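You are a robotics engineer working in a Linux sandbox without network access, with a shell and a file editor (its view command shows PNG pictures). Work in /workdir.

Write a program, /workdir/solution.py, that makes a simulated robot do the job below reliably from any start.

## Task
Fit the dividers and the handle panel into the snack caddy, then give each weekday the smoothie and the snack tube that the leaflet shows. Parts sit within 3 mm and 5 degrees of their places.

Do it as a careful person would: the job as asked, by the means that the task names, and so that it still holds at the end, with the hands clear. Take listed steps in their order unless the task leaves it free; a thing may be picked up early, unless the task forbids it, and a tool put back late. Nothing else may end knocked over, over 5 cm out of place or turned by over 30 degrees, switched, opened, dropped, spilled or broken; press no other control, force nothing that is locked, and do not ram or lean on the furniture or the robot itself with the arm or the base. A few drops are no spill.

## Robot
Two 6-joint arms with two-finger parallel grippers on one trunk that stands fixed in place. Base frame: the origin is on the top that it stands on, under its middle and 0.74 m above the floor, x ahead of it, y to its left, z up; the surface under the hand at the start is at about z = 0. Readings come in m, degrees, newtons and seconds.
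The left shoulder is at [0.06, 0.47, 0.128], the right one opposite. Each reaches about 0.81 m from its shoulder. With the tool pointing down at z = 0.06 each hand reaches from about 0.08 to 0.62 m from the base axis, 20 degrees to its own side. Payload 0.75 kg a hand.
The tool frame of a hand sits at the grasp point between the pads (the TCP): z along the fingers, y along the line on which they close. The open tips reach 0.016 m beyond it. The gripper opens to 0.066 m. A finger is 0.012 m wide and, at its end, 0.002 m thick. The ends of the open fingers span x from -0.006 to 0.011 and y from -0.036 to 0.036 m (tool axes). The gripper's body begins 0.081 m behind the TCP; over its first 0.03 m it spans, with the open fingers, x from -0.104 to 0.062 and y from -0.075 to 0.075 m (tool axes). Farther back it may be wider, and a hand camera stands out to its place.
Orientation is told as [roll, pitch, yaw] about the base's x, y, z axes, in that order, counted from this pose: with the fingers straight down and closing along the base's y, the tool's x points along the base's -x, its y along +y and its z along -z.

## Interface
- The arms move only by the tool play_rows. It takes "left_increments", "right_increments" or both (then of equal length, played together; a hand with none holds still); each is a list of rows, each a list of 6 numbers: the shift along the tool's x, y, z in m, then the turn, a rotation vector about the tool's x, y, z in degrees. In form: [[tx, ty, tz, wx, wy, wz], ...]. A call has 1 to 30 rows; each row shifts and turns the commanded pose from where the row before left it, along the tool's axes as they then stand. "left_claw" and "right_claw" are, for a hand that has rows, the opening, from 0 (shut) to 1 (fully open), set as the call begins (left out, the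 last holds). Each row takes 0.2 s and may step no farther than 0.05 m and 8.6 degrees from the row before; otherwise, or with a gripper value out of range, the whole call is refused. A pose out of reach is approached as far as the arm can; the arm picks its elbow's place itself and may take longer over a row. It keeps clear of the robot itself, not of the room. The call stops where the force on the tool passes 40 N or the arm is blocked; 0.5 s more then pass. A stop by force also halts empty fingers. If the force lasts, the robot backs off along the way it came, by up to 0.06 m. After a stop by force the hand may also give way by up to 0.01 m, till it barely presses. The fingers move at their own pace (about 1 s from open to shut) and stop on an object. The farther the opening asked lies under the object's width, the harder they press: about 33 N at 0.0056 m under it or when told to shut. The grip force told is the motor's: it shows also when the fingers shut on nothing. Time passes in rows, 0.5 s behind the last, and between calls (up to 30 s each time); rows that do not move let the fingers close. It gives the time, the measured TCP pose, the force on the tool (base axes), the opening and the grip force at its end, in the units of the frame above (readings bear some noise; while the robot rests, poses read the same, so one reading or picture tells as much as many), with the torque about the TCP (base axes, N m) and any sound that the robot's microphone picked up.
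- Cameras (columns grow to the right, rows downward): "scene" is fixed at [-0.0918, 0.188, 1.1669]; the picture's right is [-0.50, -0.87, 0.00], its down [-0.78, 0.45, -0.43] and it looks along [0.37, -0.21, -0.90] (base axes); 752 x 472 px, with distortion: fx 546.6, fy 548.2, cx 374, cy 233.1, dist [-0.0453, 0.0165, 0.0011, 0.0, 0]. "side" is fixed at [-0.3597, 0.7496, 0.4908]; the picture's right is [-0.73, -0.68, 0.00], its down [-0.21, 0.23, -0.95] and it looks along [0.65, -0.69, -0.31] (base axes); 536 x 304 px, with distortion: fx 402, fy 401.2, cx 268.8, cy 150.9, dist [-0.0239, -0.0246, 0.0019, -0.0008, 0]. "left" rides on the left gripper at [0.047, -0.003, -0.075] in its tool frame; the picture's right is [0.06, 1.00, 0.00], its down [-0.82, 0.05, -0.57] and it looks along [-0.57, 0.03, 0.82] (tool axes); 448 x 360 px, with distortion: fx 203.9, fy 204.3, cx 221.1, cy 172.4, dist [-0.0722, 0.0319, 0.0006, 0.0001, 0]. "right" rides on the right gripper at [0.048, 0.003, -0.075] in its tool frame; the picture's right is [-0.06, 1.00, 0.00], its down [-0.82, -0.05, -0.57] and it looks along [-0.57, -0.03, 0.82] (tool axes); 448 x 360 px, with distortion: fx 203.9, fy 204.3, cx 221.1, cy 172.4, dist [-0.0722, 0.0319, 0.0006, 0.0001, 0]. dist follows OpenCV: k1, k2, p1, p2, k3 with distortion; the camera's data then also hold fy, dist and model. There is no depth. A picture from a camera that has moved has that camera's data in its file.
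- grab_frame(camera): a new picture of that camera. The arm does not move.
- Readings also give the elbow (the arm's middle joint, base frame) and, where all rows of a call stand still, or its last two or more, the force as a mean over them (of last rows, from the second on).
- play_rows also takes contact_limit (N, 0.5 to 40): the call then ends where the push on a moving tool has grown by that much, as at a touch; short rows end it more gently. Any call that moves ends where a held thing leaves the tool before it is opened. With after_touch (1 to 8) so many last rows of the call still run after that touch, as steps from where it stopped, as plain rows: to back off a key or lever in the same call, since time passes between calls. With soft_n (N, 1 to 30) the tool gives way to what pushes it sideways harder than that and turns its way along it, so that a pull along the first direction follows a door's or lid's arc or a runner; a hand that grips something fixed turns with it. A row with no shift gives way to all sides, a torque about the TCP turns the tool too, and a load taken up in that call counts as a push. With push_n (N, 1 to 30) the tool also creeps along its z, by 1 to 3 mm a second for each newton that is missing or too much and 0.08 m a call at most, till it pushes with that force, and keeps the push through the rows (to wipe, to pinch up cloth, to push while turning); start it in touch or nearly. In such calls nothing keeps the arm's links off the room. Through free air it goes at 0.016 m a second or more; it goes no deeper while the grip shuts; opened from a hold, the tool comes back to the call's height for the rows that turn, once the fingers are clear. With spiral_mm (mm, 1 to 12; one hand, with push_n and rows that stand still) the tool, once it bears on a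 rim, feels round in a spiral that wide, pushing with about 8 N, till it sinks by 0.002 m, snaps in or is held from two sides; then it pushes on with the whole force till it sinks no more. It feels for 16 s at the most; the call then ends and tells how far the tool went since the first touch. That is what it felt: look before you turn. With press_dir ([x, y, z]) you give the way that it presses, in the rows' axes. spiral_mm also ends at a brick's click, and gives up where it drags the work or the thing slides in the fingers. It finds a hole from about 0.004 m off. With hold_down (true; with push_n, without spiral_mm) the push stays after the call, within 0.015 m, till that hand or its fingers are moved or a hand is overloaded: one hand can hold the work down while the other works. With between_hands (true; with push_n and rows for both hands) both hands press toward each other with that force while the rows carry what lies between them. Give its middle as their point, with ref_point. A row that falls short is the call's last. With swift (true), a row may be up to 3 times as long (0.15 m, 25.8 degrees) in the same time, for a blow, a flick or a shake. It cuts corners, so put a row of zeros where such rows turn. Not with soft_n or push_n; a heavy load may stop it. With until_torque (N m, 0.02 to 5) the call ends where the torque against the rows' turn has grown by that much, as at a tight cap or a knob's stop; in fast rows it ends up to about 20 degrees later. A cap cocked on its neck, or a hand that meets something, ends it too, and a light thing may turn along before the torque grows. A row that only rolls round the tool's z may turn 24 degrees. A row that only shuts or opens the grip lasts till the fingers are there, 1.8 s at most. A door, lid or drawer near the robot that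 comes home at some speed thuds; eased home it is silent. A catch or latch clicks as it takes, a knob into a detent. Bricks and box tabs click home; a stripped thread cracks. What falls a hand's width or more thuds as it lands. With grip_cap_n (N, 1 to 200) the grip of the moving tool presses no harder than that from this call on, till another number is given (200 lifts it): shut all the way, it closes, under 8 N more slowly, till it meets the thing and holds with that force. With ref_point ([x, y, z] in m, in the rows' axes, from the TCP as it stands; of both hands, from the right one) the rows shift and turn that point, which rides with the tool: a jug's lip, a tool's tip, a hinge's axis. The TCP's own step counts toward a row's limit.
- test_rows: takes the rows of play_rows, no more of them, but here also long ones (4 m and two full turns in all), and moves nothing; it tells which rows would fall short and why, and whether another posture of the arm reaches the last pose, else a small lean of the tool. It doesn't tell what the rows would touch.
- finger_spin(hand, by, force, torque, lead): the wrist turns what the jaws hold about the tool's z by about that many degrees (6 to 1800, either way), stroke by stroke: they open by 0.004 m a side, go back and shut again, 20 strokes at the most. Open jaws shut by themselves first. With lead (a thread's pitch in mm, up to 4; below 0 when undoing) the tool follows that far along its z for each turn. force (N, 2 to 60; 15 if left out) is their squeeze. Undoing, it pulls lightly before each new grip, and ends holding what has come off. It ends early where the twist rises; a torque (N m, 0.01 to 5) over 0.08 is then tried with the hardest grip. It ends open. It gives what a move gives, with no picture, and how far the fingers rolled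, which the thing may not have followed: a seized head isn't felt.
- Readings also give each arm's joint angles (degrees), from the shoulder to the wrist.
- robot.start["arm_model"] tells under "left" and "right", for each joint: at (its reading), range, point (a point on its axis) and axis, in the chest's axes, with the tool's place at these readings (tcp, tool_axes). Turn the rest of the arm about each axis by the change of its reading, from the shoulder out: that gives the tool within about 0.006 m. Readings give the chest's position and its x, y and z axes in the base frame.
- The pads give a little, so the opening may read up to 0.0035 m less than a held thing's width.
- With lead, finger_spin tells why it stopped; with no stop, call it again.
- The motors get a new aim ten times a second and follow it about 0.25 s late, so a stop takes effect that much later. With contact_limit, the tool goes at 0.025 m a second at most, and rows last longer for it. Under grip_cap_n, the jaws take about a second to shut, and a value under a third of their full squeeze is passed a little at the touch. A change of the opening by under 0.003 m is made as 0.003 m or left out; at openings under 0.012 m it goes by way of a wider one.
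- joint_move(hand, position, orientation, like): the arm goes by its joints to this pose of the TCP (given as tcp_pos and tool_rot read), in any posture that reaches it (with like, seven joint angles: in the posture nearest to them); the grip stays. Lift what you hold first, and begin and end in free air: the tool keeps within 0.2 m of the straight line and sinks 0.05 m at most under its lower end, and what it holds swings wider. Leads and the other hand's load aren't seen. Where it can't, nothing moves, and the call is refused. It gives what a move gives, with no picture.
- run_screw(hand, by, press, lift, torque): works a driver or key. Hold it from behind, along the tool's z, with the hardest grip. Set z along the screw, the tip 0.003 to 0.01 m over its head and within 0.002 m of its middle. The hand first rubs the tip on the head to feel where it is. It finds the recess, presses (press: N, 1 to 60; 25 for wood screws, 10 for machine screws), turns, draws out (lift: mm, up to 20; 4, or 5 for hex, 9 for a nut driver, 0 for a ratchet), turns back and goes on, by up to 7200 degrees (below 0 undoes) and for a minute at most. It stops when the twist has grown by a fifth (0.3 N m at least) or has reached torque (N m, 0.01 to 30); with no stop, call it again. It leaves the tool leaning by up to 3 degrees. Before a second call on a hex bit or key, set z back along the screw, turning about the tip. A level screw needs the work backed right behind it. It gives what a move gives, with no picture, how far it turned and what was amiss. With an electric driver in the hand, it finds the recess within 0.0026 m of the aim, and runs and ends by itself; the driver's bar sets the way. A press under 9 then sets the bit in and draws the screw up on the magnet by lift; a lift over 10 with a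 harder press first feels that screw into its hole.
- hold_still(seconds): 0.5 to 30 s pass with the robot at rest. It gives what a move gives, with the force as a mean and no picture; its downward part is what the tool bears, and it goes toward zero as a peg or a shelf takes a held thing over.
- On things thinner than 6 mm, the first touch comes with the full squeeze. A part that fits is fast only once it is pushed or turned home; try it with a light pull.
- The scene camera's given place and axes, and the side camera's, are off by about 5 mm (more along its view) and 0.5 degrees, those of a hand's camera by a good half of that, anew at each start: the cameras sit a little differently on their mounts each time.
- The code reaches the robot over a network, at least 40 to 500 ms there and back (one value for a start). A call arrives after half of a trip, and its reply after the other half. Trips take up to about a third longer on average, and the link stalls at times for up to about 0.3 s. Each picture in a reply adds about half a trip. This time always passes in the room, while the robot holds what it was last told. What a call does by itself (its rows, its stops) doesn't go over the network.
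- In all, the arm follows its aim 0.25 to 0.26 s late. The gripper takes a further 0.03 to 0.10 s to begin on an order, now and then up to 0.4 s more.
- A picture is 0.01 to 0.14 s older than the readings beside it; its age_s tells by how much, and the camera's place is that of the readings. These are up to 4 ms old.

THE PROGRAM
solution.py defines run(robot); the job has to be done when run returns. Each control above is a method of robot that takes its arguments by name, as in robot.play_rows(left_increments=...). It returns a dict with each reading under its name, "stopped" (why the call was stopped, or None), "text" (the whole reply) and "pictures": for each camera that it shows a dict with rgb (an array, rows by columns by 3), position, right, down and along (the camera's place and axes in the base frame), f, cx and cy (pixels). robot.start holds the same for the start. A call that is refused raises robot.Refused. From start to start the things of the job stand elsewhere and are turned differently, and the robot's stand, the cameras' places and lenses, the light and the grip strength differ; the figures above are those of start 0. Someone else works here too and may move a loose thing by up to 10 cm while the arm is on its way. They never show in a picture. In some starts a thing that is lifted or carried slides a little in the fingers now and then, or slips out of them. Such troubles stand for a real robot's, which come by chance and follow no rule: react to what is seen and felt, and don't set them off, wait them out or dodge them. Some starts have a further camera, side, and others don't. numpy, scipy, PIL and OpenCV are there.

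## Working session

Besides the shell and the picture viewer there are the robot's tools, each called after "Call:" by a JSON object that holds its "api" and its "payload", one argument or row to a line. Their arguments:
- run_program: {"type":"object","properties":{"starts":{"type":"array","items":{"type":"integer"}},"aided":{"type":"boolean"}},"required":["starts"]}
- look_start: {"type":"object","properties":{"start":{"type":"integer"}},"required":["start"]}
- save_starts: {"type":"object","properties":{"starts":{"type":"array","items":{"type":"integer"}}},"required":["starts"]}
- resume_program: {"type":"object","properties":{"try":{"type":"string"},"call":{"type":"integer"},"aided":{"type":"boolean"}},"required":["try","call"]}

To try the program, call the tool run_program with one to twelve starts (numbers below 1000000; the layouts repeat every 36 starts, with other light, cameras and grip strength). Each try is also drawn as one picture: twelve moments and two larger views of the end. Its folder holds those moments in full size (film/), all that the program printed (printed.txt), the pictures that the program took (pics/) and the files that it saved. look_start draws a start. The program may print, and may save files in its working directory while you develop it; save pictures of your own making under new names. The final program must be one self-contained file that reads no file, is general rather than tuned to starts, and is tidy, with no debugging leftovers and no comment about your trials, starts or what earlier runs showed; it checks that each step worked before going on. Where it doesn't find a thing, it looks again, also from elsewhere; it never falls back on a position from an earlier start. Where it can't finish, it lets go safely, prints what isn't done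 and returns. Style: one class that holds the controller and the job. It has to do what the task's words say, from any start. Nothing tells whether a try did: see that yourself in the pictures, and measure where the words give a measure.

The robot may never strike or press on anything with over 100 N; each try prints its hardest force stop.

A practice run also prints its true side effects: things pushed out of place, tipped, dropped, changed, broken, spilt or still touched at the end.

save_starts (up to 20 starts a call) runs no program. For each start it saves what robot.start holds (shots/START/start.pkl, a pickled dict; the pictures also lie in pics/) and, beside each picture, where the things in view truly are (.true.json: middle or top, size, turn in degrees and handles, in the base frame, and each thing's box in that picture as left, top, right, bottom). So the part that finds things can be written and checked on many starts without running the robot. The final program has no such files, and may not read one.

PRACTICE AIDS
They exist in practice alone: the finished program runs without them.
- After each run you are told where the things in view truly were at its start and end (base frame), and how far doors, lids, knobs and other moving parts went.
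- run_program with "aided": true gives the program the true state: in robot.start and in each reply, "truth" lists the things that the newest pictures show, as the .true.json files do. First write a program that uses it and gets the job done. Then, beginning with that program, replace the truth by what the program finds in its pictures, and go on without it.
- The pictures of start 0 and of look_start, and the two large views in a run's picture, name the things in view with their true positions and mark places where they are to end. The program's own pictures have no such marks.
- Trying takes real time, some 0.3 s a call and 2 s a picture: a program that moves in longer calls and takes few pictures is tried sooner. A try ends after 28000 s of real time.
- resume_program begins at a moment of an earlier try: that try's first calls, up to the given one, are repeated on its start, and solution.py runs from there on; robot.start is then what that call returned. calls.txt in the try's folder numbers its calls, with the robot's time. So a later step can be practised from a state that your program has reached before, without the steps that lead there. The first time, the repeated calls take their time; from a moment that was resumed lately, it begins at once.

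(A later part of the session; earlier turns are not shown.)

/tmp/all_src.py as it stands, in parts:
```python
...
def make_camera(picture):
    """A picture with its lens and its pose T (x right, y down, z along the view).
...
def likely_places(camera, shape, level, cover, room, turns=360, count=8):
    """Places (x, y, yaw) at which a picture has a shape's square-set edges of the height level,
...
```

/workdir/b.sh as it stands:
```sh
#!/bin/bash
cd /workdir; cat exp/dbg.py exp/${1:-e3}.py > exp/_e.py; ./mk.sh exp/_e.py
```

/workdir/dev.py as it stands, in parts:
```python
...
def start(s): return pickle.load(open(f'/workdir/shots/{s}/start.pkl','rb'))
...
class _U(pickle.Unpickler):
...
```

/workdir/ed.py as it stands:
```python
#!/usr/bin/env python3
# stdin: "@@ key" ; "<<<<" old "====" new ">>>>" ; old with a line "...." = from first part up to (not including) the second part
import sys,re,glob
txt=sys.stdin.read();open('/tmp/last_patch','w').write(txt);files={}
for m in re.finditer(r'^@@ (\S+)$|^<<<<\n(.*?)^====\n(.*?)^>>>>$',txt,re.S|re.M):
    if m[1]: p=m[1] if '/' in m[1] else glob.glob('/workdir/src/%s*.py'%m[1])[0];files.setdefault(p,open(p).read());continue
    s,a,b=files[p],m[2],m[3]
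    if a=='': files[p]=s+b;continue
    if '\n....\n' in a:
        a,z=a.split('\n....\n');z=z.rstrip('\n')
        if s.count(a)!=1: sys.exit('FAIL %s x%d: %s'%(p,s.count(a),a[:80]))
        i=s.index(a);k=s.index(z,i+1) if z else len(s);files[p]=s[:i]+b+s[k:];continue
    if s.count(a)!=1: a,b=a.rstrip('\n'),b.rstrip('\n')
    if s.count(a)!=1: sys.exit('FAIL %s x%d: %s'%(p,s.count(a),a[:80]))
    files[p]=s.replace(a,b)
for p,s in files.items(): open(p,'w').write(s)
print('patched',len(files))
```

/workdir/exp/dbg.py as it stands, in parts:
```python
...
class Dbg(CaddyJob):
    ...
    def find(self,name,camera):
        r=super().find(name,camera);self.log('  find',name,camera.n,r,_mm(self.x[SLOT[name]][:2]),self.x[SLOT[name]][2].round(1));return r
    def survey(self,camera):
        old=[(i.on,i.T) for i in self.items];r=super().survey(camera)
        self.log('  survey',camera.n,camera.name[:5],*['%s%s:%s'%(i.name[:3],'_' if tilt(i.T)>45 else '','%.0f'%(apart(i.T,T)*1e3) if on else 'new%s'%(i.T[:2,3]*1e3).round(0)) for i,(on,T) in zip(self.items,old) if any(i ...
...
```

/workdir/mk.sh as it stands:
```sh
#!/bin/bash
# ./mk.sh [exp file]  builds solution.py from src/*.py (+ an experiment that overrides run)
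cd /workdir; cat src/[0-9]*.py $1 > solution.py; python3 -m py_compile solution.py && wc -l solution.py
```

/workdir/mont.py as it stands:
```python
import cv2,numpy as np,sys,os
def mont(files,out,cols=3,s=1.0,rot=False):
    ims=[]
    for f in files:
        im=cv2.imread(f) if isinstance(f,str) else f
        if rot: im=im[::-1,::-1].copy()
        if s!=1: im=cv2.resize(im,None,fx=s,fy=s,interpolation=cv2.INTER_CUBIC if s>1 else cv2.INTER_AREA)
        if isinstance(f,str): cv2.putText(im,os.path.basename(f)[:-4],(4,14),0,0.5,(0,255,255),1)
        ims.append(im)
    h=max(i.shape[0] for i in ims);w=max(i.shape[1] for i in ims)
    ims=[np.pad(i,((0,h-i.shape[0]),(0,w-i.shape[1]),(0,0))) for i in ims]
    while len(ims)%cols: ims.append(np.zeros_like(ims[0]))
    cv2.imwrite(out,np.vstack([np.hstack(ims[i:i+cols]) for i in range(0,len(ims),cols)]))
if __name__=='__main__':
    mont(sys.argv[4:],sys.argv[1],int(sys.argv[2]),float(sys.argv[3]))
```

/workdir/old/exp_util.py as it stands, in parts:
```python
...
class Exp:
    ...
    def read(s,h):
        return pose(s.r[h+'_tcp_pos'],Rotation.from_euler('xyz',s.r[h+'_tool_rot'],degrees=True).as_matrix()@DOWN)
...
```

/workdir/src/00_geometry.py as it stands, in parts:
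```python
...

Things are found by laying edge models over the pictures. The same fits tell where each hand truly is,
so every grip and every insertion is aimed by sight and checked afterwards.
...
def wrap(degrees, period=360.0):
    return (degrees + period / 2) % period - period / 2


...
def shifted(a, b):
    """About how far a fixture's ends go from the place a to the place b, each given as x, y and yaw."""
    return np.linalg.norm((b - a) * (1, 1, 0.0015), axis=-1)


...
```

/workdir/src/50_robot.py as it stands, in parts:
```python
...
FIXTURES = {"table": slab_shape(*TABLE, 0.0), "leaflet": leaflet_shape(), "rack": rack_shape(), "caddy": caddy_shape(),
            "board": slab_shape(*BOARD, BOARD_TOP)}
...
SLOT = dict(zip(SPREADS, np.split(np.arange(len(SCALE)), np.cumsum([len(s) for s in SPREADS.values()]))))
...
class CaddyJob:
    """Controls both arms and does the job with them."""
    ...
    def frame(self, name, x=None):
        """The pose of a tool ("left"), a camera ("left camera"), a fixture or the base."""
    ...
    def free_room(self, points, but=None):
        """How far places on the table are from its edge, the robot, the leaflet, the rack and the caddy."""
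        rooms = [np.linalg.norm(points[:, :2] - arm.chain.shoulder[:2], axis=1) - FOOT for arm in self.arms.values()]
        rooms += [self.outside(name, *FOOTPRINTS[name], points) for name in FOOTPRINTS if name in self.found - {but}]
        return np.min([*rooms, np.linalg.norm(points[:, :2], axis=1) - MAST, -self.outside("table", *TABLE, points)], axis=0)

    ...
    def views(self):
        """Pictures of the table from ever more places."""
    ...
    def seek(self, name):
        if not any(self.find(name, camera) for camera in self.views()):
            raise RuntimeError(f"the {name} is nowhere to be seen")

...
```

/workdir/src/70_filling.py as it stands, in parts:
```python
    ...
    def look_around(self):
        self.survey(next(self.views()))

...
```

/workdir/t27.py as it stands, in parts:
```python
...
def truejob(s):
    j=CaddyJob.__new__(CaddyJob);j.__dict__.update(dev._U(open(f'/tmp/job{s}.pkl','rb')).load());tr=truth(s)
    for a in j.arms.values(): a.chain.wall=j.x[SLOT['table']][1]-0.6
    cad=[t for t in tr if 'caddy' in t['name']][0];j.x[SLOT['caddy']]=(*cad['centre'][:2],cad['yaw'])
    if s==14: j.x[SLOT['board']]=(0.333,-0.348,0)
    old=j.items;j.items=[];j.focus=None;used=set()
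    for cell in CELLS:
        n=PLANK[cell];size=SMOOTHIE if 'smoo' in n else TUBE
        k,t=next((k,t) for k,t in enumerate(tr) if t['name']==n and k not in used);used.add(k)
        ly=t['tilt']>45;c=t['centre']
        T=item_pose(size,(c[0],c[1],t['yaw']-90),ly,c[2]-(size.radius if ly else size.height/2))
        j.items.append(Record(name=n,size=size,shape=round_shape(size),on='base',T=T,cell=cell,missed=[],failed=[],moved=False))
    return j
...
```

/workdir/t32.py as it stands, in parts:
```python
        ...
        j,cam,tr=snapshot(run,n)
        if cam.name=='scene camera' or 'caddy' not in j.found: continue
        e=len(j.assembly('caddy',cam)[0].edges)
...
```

Call:
{"api": "run_program", "payload": {
  "starts": [22,10,14,21,32,35],
  "aided": true
}}

```text
start 22: the program ran to its end; ended at 1104 s after 518 calls; force stops 0; side effects: none; picture: runs/018_start22/film.png
truly, at the start (base frame, m): snack caddy middle [0.234, -0.045, 0.028], turned -124.0 degrees; divider middle [0.293, 0.342, 0.034], turned 0.0 degrees; divider middle [0.293, 0.282, 0.034], turned 0.0 degrees; divider middle [0.293, 0.222, 0.034], turned 0.0 degrees; divider middle [0.293, 0.162, 0.034], turned 0.0 degrees; handle panel middle [0.408, 0.252, 0.072], turned -90.0 degrees; strawberry smoothie middle [0.433, -0.181, 0.05], turned -46.0 degrees; mango smoothie middle [0.304, -0.255, 0.059], turned 136.0 degrees; blueberry smoothie middle [0.37, -0.247, 0.059], turned -14.0 degrees; strawberry smoothie middle [0.438, -0.554, 0.019], turned 2.0 degrees; mango smoothie middle [0.513, -0.295, 0.02], turned -87.0 degrees; raisin tube middle [0.153, -0.31, 0.018], turned 92.0 degrees; pistachio tube middle [0.325, -0.409, 0.05], turned -175.0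 degrees; apricot tube middle [0.157, -0.356, 0.018], turned -104.0 degrees; cashew tube middle [0.343, -0.327, 0.05], turned -179.0 degrees; almond tube middle [0.238, -0.248, 0.05], turned -92.0 degrees
truly, at the end (base frame, m): snack caddy middle [0.232, -0.046, 0.028], turned -124.0 degrees; divider middle [0.19, -0.108, 0.031], turned -34.0 degrees; divider middle [0.218, -0.067, 0.031], turned -34.0 degrees; divider middle [0.246, -0.026, 0.031], turned -34.0 degrees; divider middle [0.274, 0.016, 0.031], turned -34.0 degrees; handle panel middle [0.232, -0.047, 0.069], turned 56.0 degrees; strawberry smoothie middle [0.31, 0.024, 0.056], turned -35.0 degrees; mango smoothie middle [0.201, -0.142, 0.056], turned 162.0 degrees; blueberry smoothie middle [0.254, -0.062, 0.056], turned -78.0 degrees; strawberry smoothie middle [0.226, -0.103, 0.056], turned -142.0 degrees; mango smoothie middle [0.281, -0.02, 0.056], turned 117.0 degrees; raisin tube middle [0.266, 0.048, 0.047], turned -67.0 degrees; pistachio tube middle [0.237, 0.011, 0.047], turned -59.0 degrees; apricot tube middle [0.211, -0.032, 0.047], turned -7.0 degrees; cashew tube middle [0.182, -0.074, 0.047], turned -48.0 degrees; almond tube middle [0.153, -0.115, 0.047], turned 55.0 degrees
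OK worst 3.7

start 10: the program ran to its end; ended at 825 s after 489 calls; force stops 0; side effects: none; picture: runs/018_start10/film.png
truly, at the start (base frame, m): snack caddy middle [0.274, -0.041, 0.028], turned 6.0 degrees; divider middle [0.293, 0.342, 0.034], turned 0.0 degrees; divider middle [0.293, 0.282, 0.034], turned 0.0 degrees; divider middle [0.293, 0.222, 0.034], turned 0.0 degrees; divider middle [0.293, 0.162, 0.034], turned 0.0 degrees; handle panel middle [0.408, 0.252, 0.072], turned -90.0 degrees; strawberry smoothie middle [0.272, -0.414, 0.059], turned 129.0 degrees; mango smoothie middle [0.324, -0.23, 0.059], turned -162.0 degrees; blueberry smoothie middle [0.37, -0.14, 0.02], turned -178.0 degrees; strawberry smoothie middle [0.427, -0.563, 0.019], turned 3.0 degrees; mango smoothie middle [0.514, -0.312, 0.019], turned 89.0 degrees; raisin tube middle [0.102, -0.314, 0.041], turned 6.0 degrees; pistachio tube middle [0.333, -0.381, 0.05], turned -84.0 degrees; apricot tube middle [0.174, -0.265, 0.041], turned 147.0 degrees; cashew tube middle [0.227, -0.17, 0.041], turned 118.0 degrees; almond tube middle [0.258, -0.249, 0.05], turned -108.0 degrees
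truly, at the end (base frame, m): snack caddy middle [0.276, -0.015, 0.028], turned 7.0 degrees; divider middle [0.202, -0.024, 0.031], turned -83.0 degrees; divider middle [0.252, -0.019, 0.031], turned -83.0 degrees; divider middle [0.301, -0.013, 0.031], turned -83.0 degrees; divider middle [0.351, -0.007, 0.031], turned -84.0 degrees; handle panel middle [0.276, -0.015, 0.069], turned -173.0 degrees; strawberry smoothie middle [0.324, 0.017, 0.056], turned 149.0 degrees; mango smoothie middle [0.373, 0.023, 0.056], turned -172.0 degrees; blueberry smoothie middle [0.274, 0.013, 0.056], turned 85.0 degrees; strawberry smoothie middle [0.174, -0.001, 0.056], turned -12.0 degrees; mango smoothie middle [0.225, 0.007, 0.056], turned -5.0 degrees; raisin tube middle [0.183, -0.052, 0.047], turned 118.0 degrees; pistachio tube middle [0.231, -0.044, 0.047], turned -48.0 degrees; apricot tube middle [0.282, -0.039, 0.047], turned -41.0 degrees; cashew tube middle [0.325, -0.033, 0.047], turned -175.0 degrees; almond tube middle [0.379, -0.026, 0.047], turned 169.0 degrees
OK worst 4.2

start 14: the program ran to its end; ended at 681 s after 432 calls; force stops 0; side effects: none; picture: runs/018_start14/film.png
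truly, at the start (base frame, m): snack caddy middle [0.264, -0.044, 0.028], turned -36.0 degrees; divider middle [0.293, 0.342, 0.034], turned 0.0 degrees; divider middle [0.293, 0.282, 0.034], turned 0.0 degrees; divider middle [0.293, 0.222, 0.034], turned 0.0 degrees; divider middle [0.293, 0.162, 0.034], turned 0.0 degrees; handle panel middle [0.408, 0.252, 0.072], turned -90.0 degrees; strawberry smoothie middle [0.408, -0.315, 0.059], turned -105.0 degrees; mango smoothie middle [0.339, -0.238, 0.059], turned 93.0 degrees; blueberry smoothie middle [0.437, -0.232, 0.059], turned 59.0 degrees; strawberry smoothie middle [0.429, -0.549, 0.019], turned 2.0 degrees; mango smoothie middle [0.408, -0.381, 0.059], turned -69.0 degrees; raisin tube middle [0.233, -0.361, 0.05], turned 24.0 degrees; pistachio tube middle [0.291, -0.422, 0.05], turned 164.0 degrees; apricot tube middle [0.094, -0.297, 0.041], turned -177.0 degrees; cashew tube middle [0.32, -0.348, 0.05], turned -58.0 degrees; almond tube middle [0.271, -0.241, 0.05], turned -73.0 degrees
truly, at the end (base frame, m): snack caddy middle [0.266, -0.044, 0.028], turned -27.0 degrees; divider middle [0.288, -0.056, 0.031], turned -117.0 degrees; divider middle [0.244, -0.033, 0.031], turned -117.0 degrees; divider middle [0.333, -0.078, 0.031], turned -117.0 degrees; divider middle [0.199, -0.01, 0.031], turned -117.0 degrees; handle panel middle [0.267, -0.045, 0.069], turned 153.0 degrees; strawberry smoothie middle [0.322, -0.047, 0.056], turned -72.0 degrees; mango smoothie middle [0.368, -0.064, 0.056], turned 111.0 degrees; blueberry smoothie middle [0.28, -0.022, 0.056], turned 76.0 degrees; strawberry smoothie middle [0.189, 0.025, 0.056], turned -69.0 degrees; mango smoothie middle [0.234, 0.003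, 0.056], turned -20.0 degrees; raisin tube middle [0.165, -0.023, 0.047], turned 130.0 degrees; pistachio tube middle [0.211, -0.045, 0.047], turned -176.0 degrees; apricot tube middle [0.259, -0.066, 0.047], turned -54.0 degrees; cashew tube middle [0.3, -0.089, 0.047], turned 5.0 degrees; almond tube middle [0.343, -0.11, 0.047], turned -10.0 degrees
OK worst 5.0

start 21: the program ran to its end; ended at 628 s after 401 calls; force stops 0; side effects: none; picture: runs/018_start21/film.png
truly, at the start (base frame, m): snack caddy middle [0.348, -0.049, 0.028], turned -58.0 degrees; divider middle [0.293, 0.342, 0.034], turned 0.0 degrees; divider middle [0.293, 0.282, 0.034], turned 0.0 degrees; divider middle [0.293, 0.222, 0.034], turned 0.0 degrees; divider middle [0.293, 0.162, 0.034], turned 0.0 degrees; handle panel middle [0.408, 0.252, 0.072], turned -90.0 degrees; strawberry smoothie middle [0.408, -0.315, 0.059], turned -105.0 degrees; mango smoothie middle [0.333, -0.249, 0.059], turned -96.0 degrees; blueberry smoothie middle [0.432, -0.247, 0.059], turned 128.0 degrees; strawberry smoothie middle [0.255, -0.471, 0.059], turned 12.0 degrees; mango smoothie middle [0.442, -0.416, 0.059], turned 152.0 degrees; raisin tube middle [0.135, -0.313, 0.041], turned 106.0 degrees; pistachio tube middle [0.381, -0.403, 0.05], turned -106.0 degrees; apricot tube middle [0.237, -0.39, 0.05], turned 141.0 degrees; cashew tube middle [0.333, -0.315, 0.05], turned -100.0 degrees; almond tube middle [0.236, -0.241, 0.05], turned 85.0 degrees
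truly, at the end (base frame, m): snack caddy middle [0.351, -0.048, 0.028], turned -56.0 degrees; divider middle [0.31, 0.014, 0.031], turned -146.0 degrees; divider middle [0.337, -0.028, 0.031], turned -146.0 degrees; divider middle [0.365, -0.068, 0.031], turned -146.0 degrees; divider middle [0.393, -0.11, 0.031], turned -146.0 degrees; handle panel middle [0.352, -0.048, 0.069], turned 124.0 degrees; strawberry smoothie middle [0.317, 0.05, 0.056], turned -46.0 degrees; mango smoothie middle [0.43, -0.117, 0.056], turned -108.0 degrees; blueberry smoothie middle [0.374, -0.035, 0.056], turned 132.0 degrees; strawberry smoothie middle [0.404, -0.076, 0.056], turned 30.0 degrees; mango smoothie middle [0.346, 0.007, 0.056], turned -145.0 degrees; raisin tube middle [0.274, 0.022, 0.047], turned -146.0 degrees; pistachio tube middle [0.303, -0.021, 0.047], turned -117.0 degrees; apricot tube middle [0.332, -0.06, 0.047], turned 98.0 degrees; cashew tube middle [0.361, -0.1, 0.047], turned -67.0 degrees; almond tube middle [0.388, -0.142, 0.047], turned -136.0 degrees
OK worst 5.4

start 32: the program ran to its end; ended at 905 s after 457 calls; force stops 0; side effects: none; picture: runs/018_start32/film.png
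truly, at the start (base frame, m): snack caddy middle [0.267, -0.049, 0.028], turned 79.0 degrees; divider middle [0.237, 0.34, 0.034], turned 14.0 degrees; divider middle [0.252, 0.282, 0.034], turned 14.0 degrees; divider middle [0.267, 0.223, 0.034], turned 14.0 degrees; divider middle [0.282, 0.165, 0.034], turned 14.0 degrees; handle panel middle [0.371, 0.281, 0.072], turned -76.0 degrees; strawberry smoothie middle [0.423, -0.092, 0.05], turned -130.0 degrees; mango smoothie middle [0.399, -0.247, 0.059], turned 7.0 degrees; blueberry smoothie middle [0.389, -0.312, 0.059], turned -80.0 degrees; strawberry smoothie middle [0.235, -0.546, 0.02], turned -3.0 degrees; mango smoothie middle [0.513, -0.378, 0.02], turned 89.0 degrees; raisin tube middle [0.173, -0.277, 0.041], turned 22.0 degrees; pistachio tube middle [0.323, -0.428, 0.05], turned -24.0 degrees; apricot tube middle [0.097, -0.334, 0.041], turned 98.0 degrees; cashew tube middle [0.333, -0.315, 0.05], turned -100.0 degrees; almond tube middle [0.234, -0.224, 0.05], turned 79.0 degrees
truly, at the end (base frame, m): snack caddy middle [0.269, -0.041, 0.028], turned 71.0 degrees; divider middle [0.244, -0.113, 0.031], turned -19.0 degrees; divider middle [0.261, -0.065, 0.031], turned -19.0 degrees; divider middle [0.277, -0.018, 0.031], turned -19.0 degrees; divider middle [0.294, 0.03, 0.031], turned 161.0 degrees; handle panel middle [0.269, -0.042, 0.069], turned 71.0 degrees; strawberry smoothie middle [0.212, -0.127, 0.056], turned -101.0 degrees; mango smoothie middle [0.278, 0.059, 0.056], turned 48.0 degrees; blueberry smoothie middle [0.245, -0.032, 0.056], turned 51.0 degrees; strawberry smoothie middle [0.26, 0.017, 0.056], turned 30.0 degrees; mango smoothie middle [0.227, -0.079, 0.056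], turned 111.0 degrees; raisin tube middle [0.26, -0.145, 0.047], turned -103.0 degrees; pistachio tube middle [0.275, -0.096, 0.047], turned 92.0 degrees; apricot tube middle [0.294, -0.051, 0.047], turned 7.0 degrees; cashew tube middle [0.312, -0.003, 0.047], turned -106.0 degrees; almond tube middle [0.325, 0.044, 0.047], turned -75.0 degrees
775  row 7 (right hand): the held thing left the tool
OK worst 3.2

start 35: the program ran to its end; ended at 792 s after 451 calls; force stops 0; side effects: none; picture: runs/018_start35/film.png
truly, at the start (base frame, m): snack caddy middle [0.276, -0.044, 0.028], turned -24.0 degrees; divider middle [0.293, 0.342, 0.034], turned 0.0 degrees; divider middle [0.293, 0.282, 0.034], turned 0.0 degrees; divider middle [0.293, 0.222, 0.034], turned 0.0 degrees; divider middle [0.293, 0.162, 0.034], turned 0.0 degrees; handle panel middle [0.408, 0.252, 0.072], turned -90.0 degrees; strawberry smoothie middle [0.417, -0.317, 0.059], turned -108.0 degrees; mango smoothie middle [0.353, -0.231, 0.059], turned -51.0 degrees; blueberry smoothie middle [0.42, -0.251, 0.059], turned -90.0 degrees; strawberry smoothie middle [0.335, -0.548, 0.019], turned 175.0 degrees; mango smoothie middle [0.25, -0.429, 0.059], turned 94.0 degrees; raisin tube middle [0.25, -0.307, 0.05], turned -49.0 degrees; pistachio tube middle [0.403, -0.386, 0.05], turned -37.0 degrees; apricot tube middle [0.176, -0.31, 0.041], turned -157.0 degrees; cashew tube middle [0.342, -0.313, 0.05], turned -103.0 degrees; almond tube middle [0.259, -0.233, 0.05], turned -159.0 degrees
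truly, at the end (base frame, m): snack caddy middle [0.278, -0.046, 0.028], turned -25.0 degrees; divider middle [0.255, -0.036, 0.031], turned -115.0 degrees; divider middle [0.3, -0.056, 0.031], turned -115.0 degrees; divider middle [0.21, -0.015, 0.031], turned -115.0 degrees; divider middle [0.347, -0.078, 0.031], turned -115.0 degrees; handle panel middle [0.278, -0.046, 0.069], turned 155.0 degrees; strawberry smoothie middle [0.198, 0.02, 0.056], turned -72.0 degrees; mango smoothie middle [0.38, -0.064, 0.056], turned -46.0 degrees; blueberry smoothie middle [0.29, -0.023, 0.056], turned -55.0 degrees; strawberry smoothie middle [0.334, -0.043, 0.056], turned 78.0 degrees; mango smoothie middle [0.242, 0.0, 0.056], turned 160.0 degrees; raisin tube middle [0.175, -0.028, 0.047], turned 107.0 degrees; pistachio tube middle [0.222, -0.048, 0.047], turned -16.0 degrees; apricot tube middle [0.268, -0.069, 0.047], turned 74.0 degrees; cashew tube middle [0.314, -0.09, 0.047], turned -37.0 degrees; almond tube middle [0.359, -0.111, 0.047], turned -93.0 degrees
OK worst 2.2
```

View /workdir/runs/018_start32/film.png

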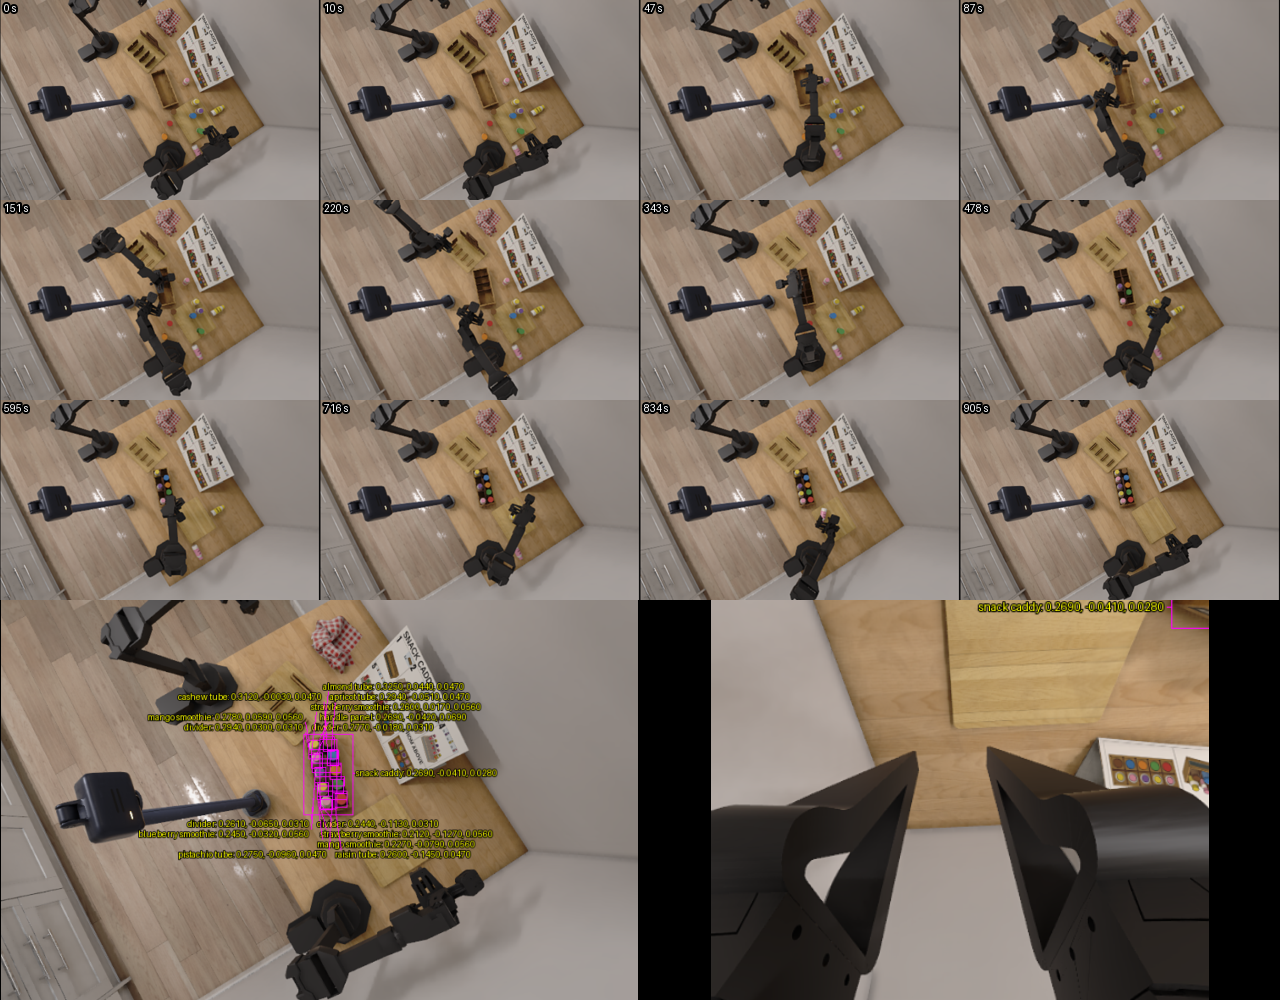

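```bash
cd /workdir && cp -r src old/src_ctx5a; grep -h "find\b.*board" runs/018_start14/log.txt | head -3; grep -c . runs/018*/log.txt | head -0; for r in runs/018*; do echo $r $(grep -c "FAILED" $r/log.txt) $(grep -c "DRAG" $r/log.txt) $(grep -c "  find caddy" $r/log.txt) $(grep -c ADRIFT $r/log.txt); done
```

```text
   10   find board 6 True [615.9 325.2] -89.5
runs/018_start10 0 1 1 2
runs/018_start14 0 1 1 0
runs/018_start21 1 2 2 0
runs/018_start22 0 0 1 0
runs/018_start32 4 1 2 1
runs/018_start35 0 0 1 0
```

```bash
cd /workdir && cat > t40.py <<'E'
exec(open("dev.py").read())
out=[]
for s in map(int,sys.argv[1:]):
    j=CaddyJob.__new__(CaddyJob);j.__dict__.update(_U(open(f'/tmp/job{s}.pkl','rb')).load());st=start(s);j.reading=st
    j.items=[];j.focus=None;j.found.discard('board');j.home=np.zeros(3)
    cam=make_camera(st['pictures']['scene']);cam.name='scene camera';cam.T=j.frame(cam.name)
    real=fit_place;got=[]
    def fit_place(*a): got.append(real(*a));return got[-1]
    ok=j.find('board',cam);fit_place=real;got.sort(key=lambda f:-f.merit)
    other=[f for f in got if shifted(f.place,got[0].place)>.02]
    out.append('%d:%s(%.0f,%.0f,%.0f) %.2f/%.0f/%.0f'%(s,'' if ok else 'NO',*j.x[SLOT['board']][:2]*1e3,wrap(j.x[SLOT['board']][2],180),got[0].score,got[0].merit,other[0].merit if other else 0))
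print('  '.join(out))
E
(python3 t40.py $(seq 0 17) > /tmp/o1 & python3 t40.py $(seq 18 35) > /tmp/o2; wait); cat /tmp/o1 /tmp/o2
```

```text
0:(327,-346,-0) 0.57/29/21  1:(337,-346,-0) 0.71/42/19  2:(334,-354,-0) 0.62/38/23  3:(334,-346,-0) 0.68/47/23  4:(333,-346,1) 0.66/41/25  5:(327,-347,0) 0.63/43/29  6:(332,-340,0) 0.70/53/27  7:(326,-350,0) 0.58/30/20  8:(331,-347,-0) 0.68/30/24  9:(279,-343,1) 0.53/24/17  10:(331,-352,0) 0.76/58/25  11:(284,-352,0) 0.67/48/24  12:(327,-349,0) 0.64/40/18  13:(330,-355,0) 0.69/40/16  14:(618,324,-90) 0.58/28/25  15:(331,-346,-0) 0.59/29/15  16:(326,-339,0) 0.62/37/17  17:(327,-355,1) 0.65/42/29
18:(327,-349,-0) 0.72/43/31  19:(335,-350,0) 0.66/34/17  20:(334,-350,1) 0.69/51/26  21:(316,-351,-1) 0.60/30/27  22:(327,-350,0) 0.80/59/17  23:(330,-348,0) 0.61/24/20  24:(335,-348,-1) 0.72/28/20  25:(327,-348,-0) 0.73/42/19  26:(328,-350,-0) 0.68/45/24  27:(335,-347,-0) 0.67/42/30  28:(347,-357,5) 0.64/41/24  29:(328,-342,1) 0.64/44/19  30:(331,-344,-0) 0.67/47/28  31:(329,-343,-0) 0.61/33/29  32:(334,-350,0) 0.70/34/20  33:(332,-345,0) 0.81/66/28  34:(329,-347,0) 0.74/59/28  35:(336,-356,-3) 0.60/37/34
```

```bash
cd /workdir && ./ed.py <<'E'
@@ 50
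<<<<
            places = likely_places(camera, shape, level, cover, lambda points: self.free_room(points, name) - 0.01 * (name == "board"), turns)
====
            places = likely_places(camera, shape, level, cover, lambda points: self.room_for(name, points), turns)
>>>>
<<<<
    def ground(self, points):
====
    def room_for(self, name, points):
        """Above zero where a fixture may be; the board is under the snacks."""
        if name != "board":
            return self.free_room(points, name)
        middle = np.median([item.T[:2, 3] for item in self.items if item.on == "base"], axis=0)
        return np.minimum(self.free_room(points) - 0.01, 0.27 - np.linalg.norm(points[:, :2] - middle, axis=1))

    def ground(self, points):
>>>>
@@ 80
<<<<
        for name in FIXTURES:
====
        for name in ("table", "leaflet", "rack", "caddy"):
>>>>
<<<<
    def find_front(self):
        """Turns the caddy's axes so that the grey weekday strip is on their front."""
        self.look_around()
====
    def find_snacks(self):
        if not any(self.survey(camera) for camera in self.views()):
            raise RuntimeError("no snack is to be seen")
        self.seek("board")
        self.look_around()

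    def find_front(self):
        """Turns the caddy's axes so that the grey weekday strip is on their front."""
>>>>
<<<<
(self.read_leaflet, 2), (self.find_front, 3), (self.assemble, 6),
                                (self.return_caddy, 3)
====
(self.read_leaflet, 2), (self.find_snacks, 2), (self.find_front, 3),
                                (self.assemble, 6), (self.return_caddy, 3)
>>>>
E
sed -i "s/j.items=\[\];j.focus=None;j.found.discard('board')/j.items=[Record(on='base',T=pose(t['centre']),shape=new_shape()) for t in truth(s) if t['name'] in KINDS];j.focus=None;j.found.discard('board');j.x[SLOT['board']]=0/" t40.py; python3 t40.py 14 21 23 28 31 35 9; ./b.sh
```

```text
patched 2
14:(338,-351,-0) 0.53/21/16  21:(316,-351,-1) 0.60/30/27  23:(330,-348,0) 0.61/24/15  28:(347,-357,5) 0.64/41/22  31:(329,-343,-0) 0.61/33/29  35:(336,-356,-3) 0.60/37/34  9:(279,-343,1) 0.53/24/17
1957 solution.py
```

Call:
{"api": "run_program", "payload": {
  "starts": [39,42,45,59,60,63],
  "aided": true
}}

```text
start 39: the program ran to its end; ended at 170 s after 73 calls; force stops 0; side effects: none; picture: runs/019_start39/film.png
truly, at the start (base frame, m): snack caddy middle [0.22, -0.078, 0.028], turned -160.0 degrees; divider middle [0.236, 0.335, 0.034], turned 20.0 degrees; divider middle [0.256, 0.278, 0.034], turned 20.0 degrees; divider middle [0.277, 0.222, 0.034], turned 20.0 degrees; divider middle [0.297, 0.165, 0.034], turned 20.0 degrees; handle panel middle [0.375, 0.289, 0.072], turned -70.0 degrees; strawberry smoothie middle [0.434, -0.173, 0.05], turned -19.0 degrees; mango smoothie middle [0.333, -0.249, 0.059], turned -96.0 degrees; blueberry smoothie middle [0.507, -0.323, 0.019], turned -91.0 degrees; strawberry smoothie middle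 [0.327, -0.447, 0.059], turned 116.0 degrees; mango smoothie middle [0.416, -0.422, 0.059], turned -64.0 degrees; raisin tube middle [0.175, -0.267, 0.041], turned -105.0 degrees; pistachio tube middle [0.333, -0.381, 0.05], turned -84.0 degrees; apricot tube middle [0.158, -0.357, 0.041], turned -51.0 degrees; cashew tube middle [0.409, -0.257, 0.05], turned 158.0 degrees; almond tube middle [0.258, -0.249, 0.05], turned -108.0 degrees
truly, at the end (base frame, m): snack caddy middle [0.209, -0.068, 0.028], turned -141.0 degrees; divider middle [0.236, 0.335, 0.034], turned 20.0 degrees; divider middle [0.256, 0.278, 0.034], turned 20.0 degrees; divider middle [0.277, 0.222, 0.034], turned 20.0 degrees; divider middle [0.297, 0.165, 0.034], turned 20.0 degrees; handle panel middle [0.375, 0.289, 0.072], turned -70.0 degrees; strawberry smoothie middle [0.434, -0.173, 0.05], turned -19.0 degrees; mango smoothie middle [0.333, -0.249, 0.059], turned -96.0 degrees; blueberry smoothie middle [0.507, -0.323, 0.019], turned -91.0 degrees; strawberry smoothie middle [0.327, -0.447, 0.059], turned 116.0 degrees; mango smoothie middle [0.416, -0.422, 0.059], turned -64.0 degrees; raisin tube middle [0.175, -0.267, 0.041], turned -105.0 degrees; pistachio tube middle [0.333, -0.381, 0.05], turned -84.0 degrees; apricot tube middle [0.158, -0.357, 0.041], turned -51.0 degrees; cashew tube middle [0.409, -0.257, 0.05], turned 158.0 degrees; almond tube middle [0.258, -0.249, 0.05], turned -108.0 degrees
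72 the rack is not where it was
90 the rack is not where it was
108 the rack is not where it was
126 the rack is not where it was
144 the rack is not where it was
162 the rack is not where it was
Not done, as the rack is not where it was. Not in the caddy: divider, divider, divider, divider, handle panel, blueberry smoothie, mango smoothie, strawberry smoothie, strawberry smoothie, mango smoothie, apricot tube, pistachio tube, cashew tube, raisin tube, almond tube
BAD 15 div 357/0; div 299/0; div 243/0; div 188/0; han 393/0; str 197/0; man 204/0; blu 368/90; str 356/0; man 381/0; rai 297/0; pis 378/0; apr 311/0; cas 311/0; alm 198/0 worst 0.0

start 42: the program ran to its end; ended at 697 s after 448 calls; force stops 0; side effects: none; picture: runs/019_start42/film.png
truly, at the start (base frame, m): snack caddy middle [0.251, -0.002, 0.028], turned -178.0 degrees; divider middle [0.293, 0.342, 0.034], turned 0.0 degrees; divider middle [0.293, 0.282, 0.034], turned 0.0 degrees; divider middle [0.293, 0.222, 0.034], turned 0.0 degrees; divider middle [0.293, 0.162, 0.034], turned 0.0 degrees; handle panel middle [0.408, 0.252, 0.072], turned -90.0 degrees; strawberry smoothie middle [0.261, -0.438, 0.059], turned 163.0 degrees; mango smoothie middle [0.308, -0.227, 0.059], turned 110.0 degrees; blueberry smoothie middle [0.418, -0.169, 0.05], turned 133.0 degrees; strawberry smoothie middle [0.331, -0.553, 0.019], turned -3.0 degrees; mango smoothie middle [0.408, -0.381, 0.059], turned -69.0 degrees; raisin tube middle [0.235, -0.371, 0.05], turned -166.0 degrees; pistachio tube middle [0.347, -0.423, 0.05], turned -175.0 degrees; apricot tube middle [0.173, -0.294, 0.041], turned 154.0 degrees; cashew tube middle [0.333, -0.315, 0.05], turned -100.0 degrees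; almond tube middle [0.413, -0.261, 0.05], turned -76.0 degrees
truly, at the end (base frame, m): snack caddy middle [0.251, 0.001, 0.028], turned -179.0 degrees; divider middle [0.176, -0.001, 0.031], turned -89.0 degrees; divider middle [0.226, 0.0, 0.031], turned -89.0 degrees; divider middle [0.276, 0.001, 0.031], turned -89.0 degrees; divider middle [0.325, 0.002, 0.031], turned -89.0 degrees; handle panel middle [0.25, 0.001, 0.069], turned -179.0 degrees; strawberry smoothie middle [0.353, -0.022, 0.056], turned 103.0 degrees; mango smoothie middle [0.153, -0.023, 0.056], turned 141.0 degrees; blueberry smoothie middle [0.253, -0.022, 0.056], turned 178.0 degrees; strawberry smoothie middle [0.203, -0.023, 0.056], turned -145.0 degrees; mango smoothie middle [0.302, -0.024, 0.056], turned 22.0 degrees; raisin tube middle [0.351, 0.026, 0.047], turned 91.0 degrees; pistachio tube middle [0.303, 0.031, 0.047], turned -129.0 degrees; apricot tube middle [0.252, 0.023, 0.047], turned 171.0 degrees; cashew tube middle [0.2, 0.024, 0.047], turned 156.0 degrees; almond tube middle [0.149, 0.025, 0.047], turned 31.0 degrees
301  row 5 (right hand): the held thing left the tool
OK worst 4.3

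start 45: the program ran to its end; ended at 791 s after 499 calls; force stops 0; side effects: none; picture: runs/019_start45/film.png
truly, at the start (base frame, m): snack caddy middle [0.219, -0.058, 0.028], turned 50.0 degrees; divider middle [0.243, 0.342, 0.034], turned 0.0 degrees; divider middle [0.243, 0.282, 0.034], turned 0.0 degrees; divider middle [0.243, 0.222, 0.034], turned 0.0 degrees; divider middle [0.243, 0.162, 0.034], turned 0.0 degrees; handle panel middle [0.358, 0.252, 0.072], turned -90.0 degrees; strawberry smoothie middle [0.358, -0.315, 0.059], turned -105.0 degrees; mango smoothie middle [0.283, -0.249, 0.059], turned -96.0 degrees; blueberry smoothie middle [0.358, -0.249, 0.059], turned -87.0 degrees; strawberry smoothie middle [0.199, -0.555, 0.019], turned 178.0 degrees; mango smoothie middle [0.35, -0.433, 0.059], turned -31.0 degrees; raisin tube middle [0.217, -0.4, 0.05], turned 161.0 degrees; pistachio tube middle [0.283, -0.408, 0.05], turned 28.0 degrees; apricot tube middle [0.034, -0.283, 0.041], turned 117.0 degrees; cashew tube middle [0.285, -0.344, 0.05], turned -153.0 degrees; almond tube middle [0.208, -0.249, 0.05], turned -108.0 degrees
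truly, at the end (base frame, m): snack caddy middle [0.218, -0.061, 0.028], turned 49.0 degrees; divider middle [0.169, -0.119, 0.031], turned -41.0 degrees; divider middle [0.201, -0.081, 0.031], turned -41.0 degrees; divider middle [0.234, -0.043, 0.031], turned -41.0 degrees; divider middle [0.266, -0.005, 0.031], turned -41.0 degrees; handle panel middle [0.218, -0.062, 0.069], turned 49.0 degrees; strawberry smoothie middle [0.134, -0.119, 0.056], turned -55.0 degrees; mango smoothie middle [0.265, 0.033, 0.056], turned -76.0 degrees; blueberry smoothie middle [0.194, -0.045, 0.056], turned 22.0 degrees; strawberry smoothie middle [0.199, -0.555, 0.019], turned 178.0 degrees; mango smoothie middle [0.162, -0.084, 0.056], turned 110.0 degrees; raisin tube middle [0.174, -0.152, 0.047], turned 165.0 degrees; pistachio tube middle [0.204, -0.111, 0.047], turned 108.0 degrees; apricot tube middle [0.237, -0.079, 0.047], turned -13.0 degrees; cashew tube middle [0.273, -0.041, 0.047], turned 167.0 degrees; almond tube middle [0.299, -0.002, 0.047], turned -73.0 degrees
500 a almond tube is not where it was
521 the right arm does not get to its goal
536 a almond tube is not where it was
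556 the right arm does not get to its goal
618 the right arm does not get to its goal
640 the right arm does not get to its goal
664 the right arm does not get to its goal
688 the right arm does not get to its goal
711 the right arm does not get to its goal
735 the right arm does not get to its goal
759 the right arm does not get to its goal
783 the right arm does not get to its goal
Not done, as the right arm does not get to its goal. Not in the caddy: strawberry smoothie
BAD 15 str 442/90 worst 4.9

start 59: the program ran to its end; ended at 770 s after 428 calls; force stops 0; side effects: none; picture: runs/019_start59/film.png
truly, at the start (base frame, m): snack caddy middle [0.297, -0.059, 0.028], turned 7.0 degrees; divider middle [0.293, 0.342, 0.034], turned 0.0 degrees; divider middle [0.293, 0.282, 0.034], turned 0.0 degrees; divider middle [0.293, 0.222, 0.034], turned 0.0 degrees; divider middle [0.293, 0.162, 0.034], turned 0.0 degrees; handle panel middle [0.408, 0.252, 0.072], turned -90.0 degrees; strawberry smoothie middle [0.515, -0.306, 0.019], turned 91.0 degrees; mango smoothie middle [0.333, -0.249, 0.059], turned -96.0 degrees; blueberry smoothie middle [0.426, -0.227, 0.059], turned -122.0 degrees; strawberry smoothie middle [0.436, -0.446, 0.059], turned 105.0 degrees; mango smoothie middle [0.234, -0.183, 0.05], turned -108.0 degrees; raisin tube middle [0.286, -0.35, 0.05], turned -145.0 degrees; pistachio tube middle [0.324, -0.432, 0.05], turned 70.0 degrees; apricot tube middle [0.135, -0.272, 0.041], turned -109.0 degrees; cashew tube middle [0.378, -0.306, 0.05], turned -15.0 degrees; almond tube middle [0.225, -0.251, 0.05], turned 145.0 degrees
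truly, at the end (base frame, m): snack caddy middle [0.291, -0.032, 0.028], turned -2.0 degrees; divider middle [0.215, -0.029, 0.031], turned -92.0 degrees; divider middle [0.266, -0.031, 0.031], turned -92.0 degrees; divider middle [0.316, -0.033, 0.031], turned -92.0 degrees; divider middle [0.366, -0.034, 0.031], turned -92.0 degrees; handle panel middle [0.291, -0.031, 0.069], turned 178.0 degrees; strawberry smoothie middle [0.341, -0.007, 0.056], turned -178.0 degrees; mango smoothie middle [0.395, -0.006, 0.056], turned -82.0 degrees; blueberry smoothie middle [0.292, -0.005, 0.056], turned -63.0 degrees; strawberry smoothie middle [0.192, -0.003, 0.056], turned -169.0 degrees; mango smoothie middle [0.242, -0.004, 0.056], turned -79.0 degrees; raisin tube middle [0.191, -0.053, 0.047], turned 168.0 degrees; pistachio tube middle [0.241, -0.053, 0.047], turned 113.0 degrees; apricot tube middle [0.291, -0.053, 0.047], turned 60.0 degrees; cashew tube middle [0.338, -0.056, 0.047], turned 74.0 degrees; almond tube middle [0.389, -0.059, 0.047], turned 38.0 degrees
OK worst 5.1

start 60: the program ran to its end; ended at 789 s after 492 calls; force stops 0; side effects: none; picture: runs/019_start60/film.png
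truly, at the start (base frame, m): snack caddy middle [0.278, -0.043, 0.028], turned 67.0 degrees; divider middle [0.293, 0.342, 0.034], turned 0.0 degrees; divider middle [0.293, 0.282, 0.034], turned 0.0 degrees; divider middle [0.293, 0.222, 0.034], turned 0.0 degrees; divider middle [0.293, 0.162, 0.034], turned 0.0 degrees; handle panel middle [0.408, 0.252, 0.072], turned -90.0 degrees; strawberry smoothie middle [0.408, -0.315, 0.059], turned -105.0 degrees; mango smoothie middle [0.246, -0.436, 0.059], turned 88.0 degrees; blueberry smoothie middle [0.355, -0.233, 0.059], turned -9.0 degrees; strawberry smoothie middle [0.351, -0.475, 0.059], turned -32.0 degrees; mango smoothie middle [0.408, -0.381, 0.059], turned -69.0 degrees; raisin tube middle [0.115, -0.253, 0.041], turned -127.0 degrees; pistachio tube middle [0.445, -0.15, 0.018], turned -11.0 degrees; apricot tube middle [0.185, -0.272, 0.041], turned 27.0 degrees; cashew tube middle [0.296, -0.351, 0.05], turned 13.0 degrees; almond tube middle [0.258, -0.249, 0.05], turned -108.0 degrees
truly, at the end (base frame, m): snack caddy middle [0.275, -0.043, 0.028], turned 68.0 degrees; divider middle [0.247, -0.112, 0.031], turned -22.0 degrees; divider middle [0.266, -0.066, 0.031], turned -22.0 degrees; divider middle [0.284, -0.02, 0.031], turned -23.0 degrees; divider middle [0.303, 0.026, 0.031], turned -23.0 degrees; handle panel middle [0.274, -0.042, 0.069], turned 68.0 degrees; strawberry smoothie middle [0.214, -0.125, 0.056], turned -70.0 degrees; mango smoothie middle [0.232, -0.077, 0.056], turned -120.0 degrees; blueberry smoothie middle [0.251, -0.031, 0.056], turned 104.0 degrees; strawberry smoothie middle [0.27, 0.013, 0.056], turned 124.0 degrees; mango smoothie middle [0.29, 0.059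, 0.056], turned -12.0 degrees; raisin tube middle [0.26, -0.145, 0.047], turned -75.0 degrees; pistachio tube middle [0.281, -0.099, 0.047], turned 9.0 degrees; apricot tube middle [0.308, -0.054, 0.095], turned -57.0 degrees; cashew tube middle [0.319, -0.006, 0.047], turned 5.0 degrees; almond tube middle [0.337, 0.041, 0.047], turned 170.0 degrees
477 a apricot tube does not enter its cell
701  row 10 (right hand): the held thing left the tool
BAD 15 apr 48/26 worst 2.7

start 63: the program ran to its end; ended at 743 s after 446 calls; force stops 0; side effects: none; picture: runs/019_start63/film.png
truly, at the start (base frame, m): snack caddy middle [0.288, -0.076, 0.028], turned 179.0 degrees; divider middle [0.293, 0.342, 0.034], turned 0.0 degrees; divider middle [0.293, 0.282, 0.034], turned 0.0 degrees; divider middle [0.293, 0.222, 0.034], turned 0.0 degrees; divider middle [0.293, 0.162, 0.034], turned 0.0 degrees; handle panel middle [0.408, 0.252, 0.072], turned -90.0 degrees; strawberry smoothie middle [0.408, -0.315, 0.059], turned -105.0 degrees; mango smoothie middle [0.439, -0.175, 0.05], turned 81.0 degrees; blueberry smoothie middle [0.408, -0.249, 0.059], turned -87.0 degrees; strawberry smoothie middle [0.364, -0.558, 0.019], turned -4.0 degrees; mango smoothie middle [0.515, -0.422, 0.019], turned 89.0 degrees; raisin tube middle [0.269, -0.372, 0.05], turned -47.0 degrees; pistachio tube middle [0.267, -0.436, 0.05], turned 101.0 degrees; apricot tube middle [0.132, -0.303, 0.041], turned 105.0 degrees; cashew tube middle [0.267, -0.22, 0.05], turned -130.0 degrees; almond tube middle [0.33, -0.401, 0.05], turned -76.0 degrees
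truly, at the end (base frame, m): snack caddy middle [0.281, -0.05, 0.028], turned 170.0 degrees; divider middle [0.207, -0.038, 0.031], turned -100.0 degrees; divider middle [0.256, -0.046, 0.031], turned -100.0 degrees; divider middle [0.306, -0.054, 0.031], turned -100.0 degrees; divider middle [0.355, -0.063, 0.031], turned -100.0 degrees; handle panel middle [0.281, -0.051, 0.069], turned 170.0 degrees; strawberry smoothie middle [0.377, -0.093, 0.056], turned -84.0 degrees; mango smoothie middle [0.179, -0.059, 0.056], turned 101.0 degrees; blueberry smoothie middle [0.278, -0.073, 0.056], turned -36.0 degrees; strawberry smoothie middle [0.227, -0.068, 0.056], turned -178.0 degrees; mango smoothie middle [0.327, -0.084, 0.056], turned -156.0 degrees; raisin tube middle [0.386, -0.041, 0.047], turned -43.0 degrees; pistachio tube middle [0.335, -0.033, 0.047], turned 106.0 degrees; apricot tube middle [0.288, -0.022, 0.047], turned 125.0 degrees; cashew tube middle [0.235, -0.018, 0.047], turned -64.0 degrees; almond tube middle [0.185, -0.007, 0.047], turned 35.0 degrees
OK worst 3.5
```

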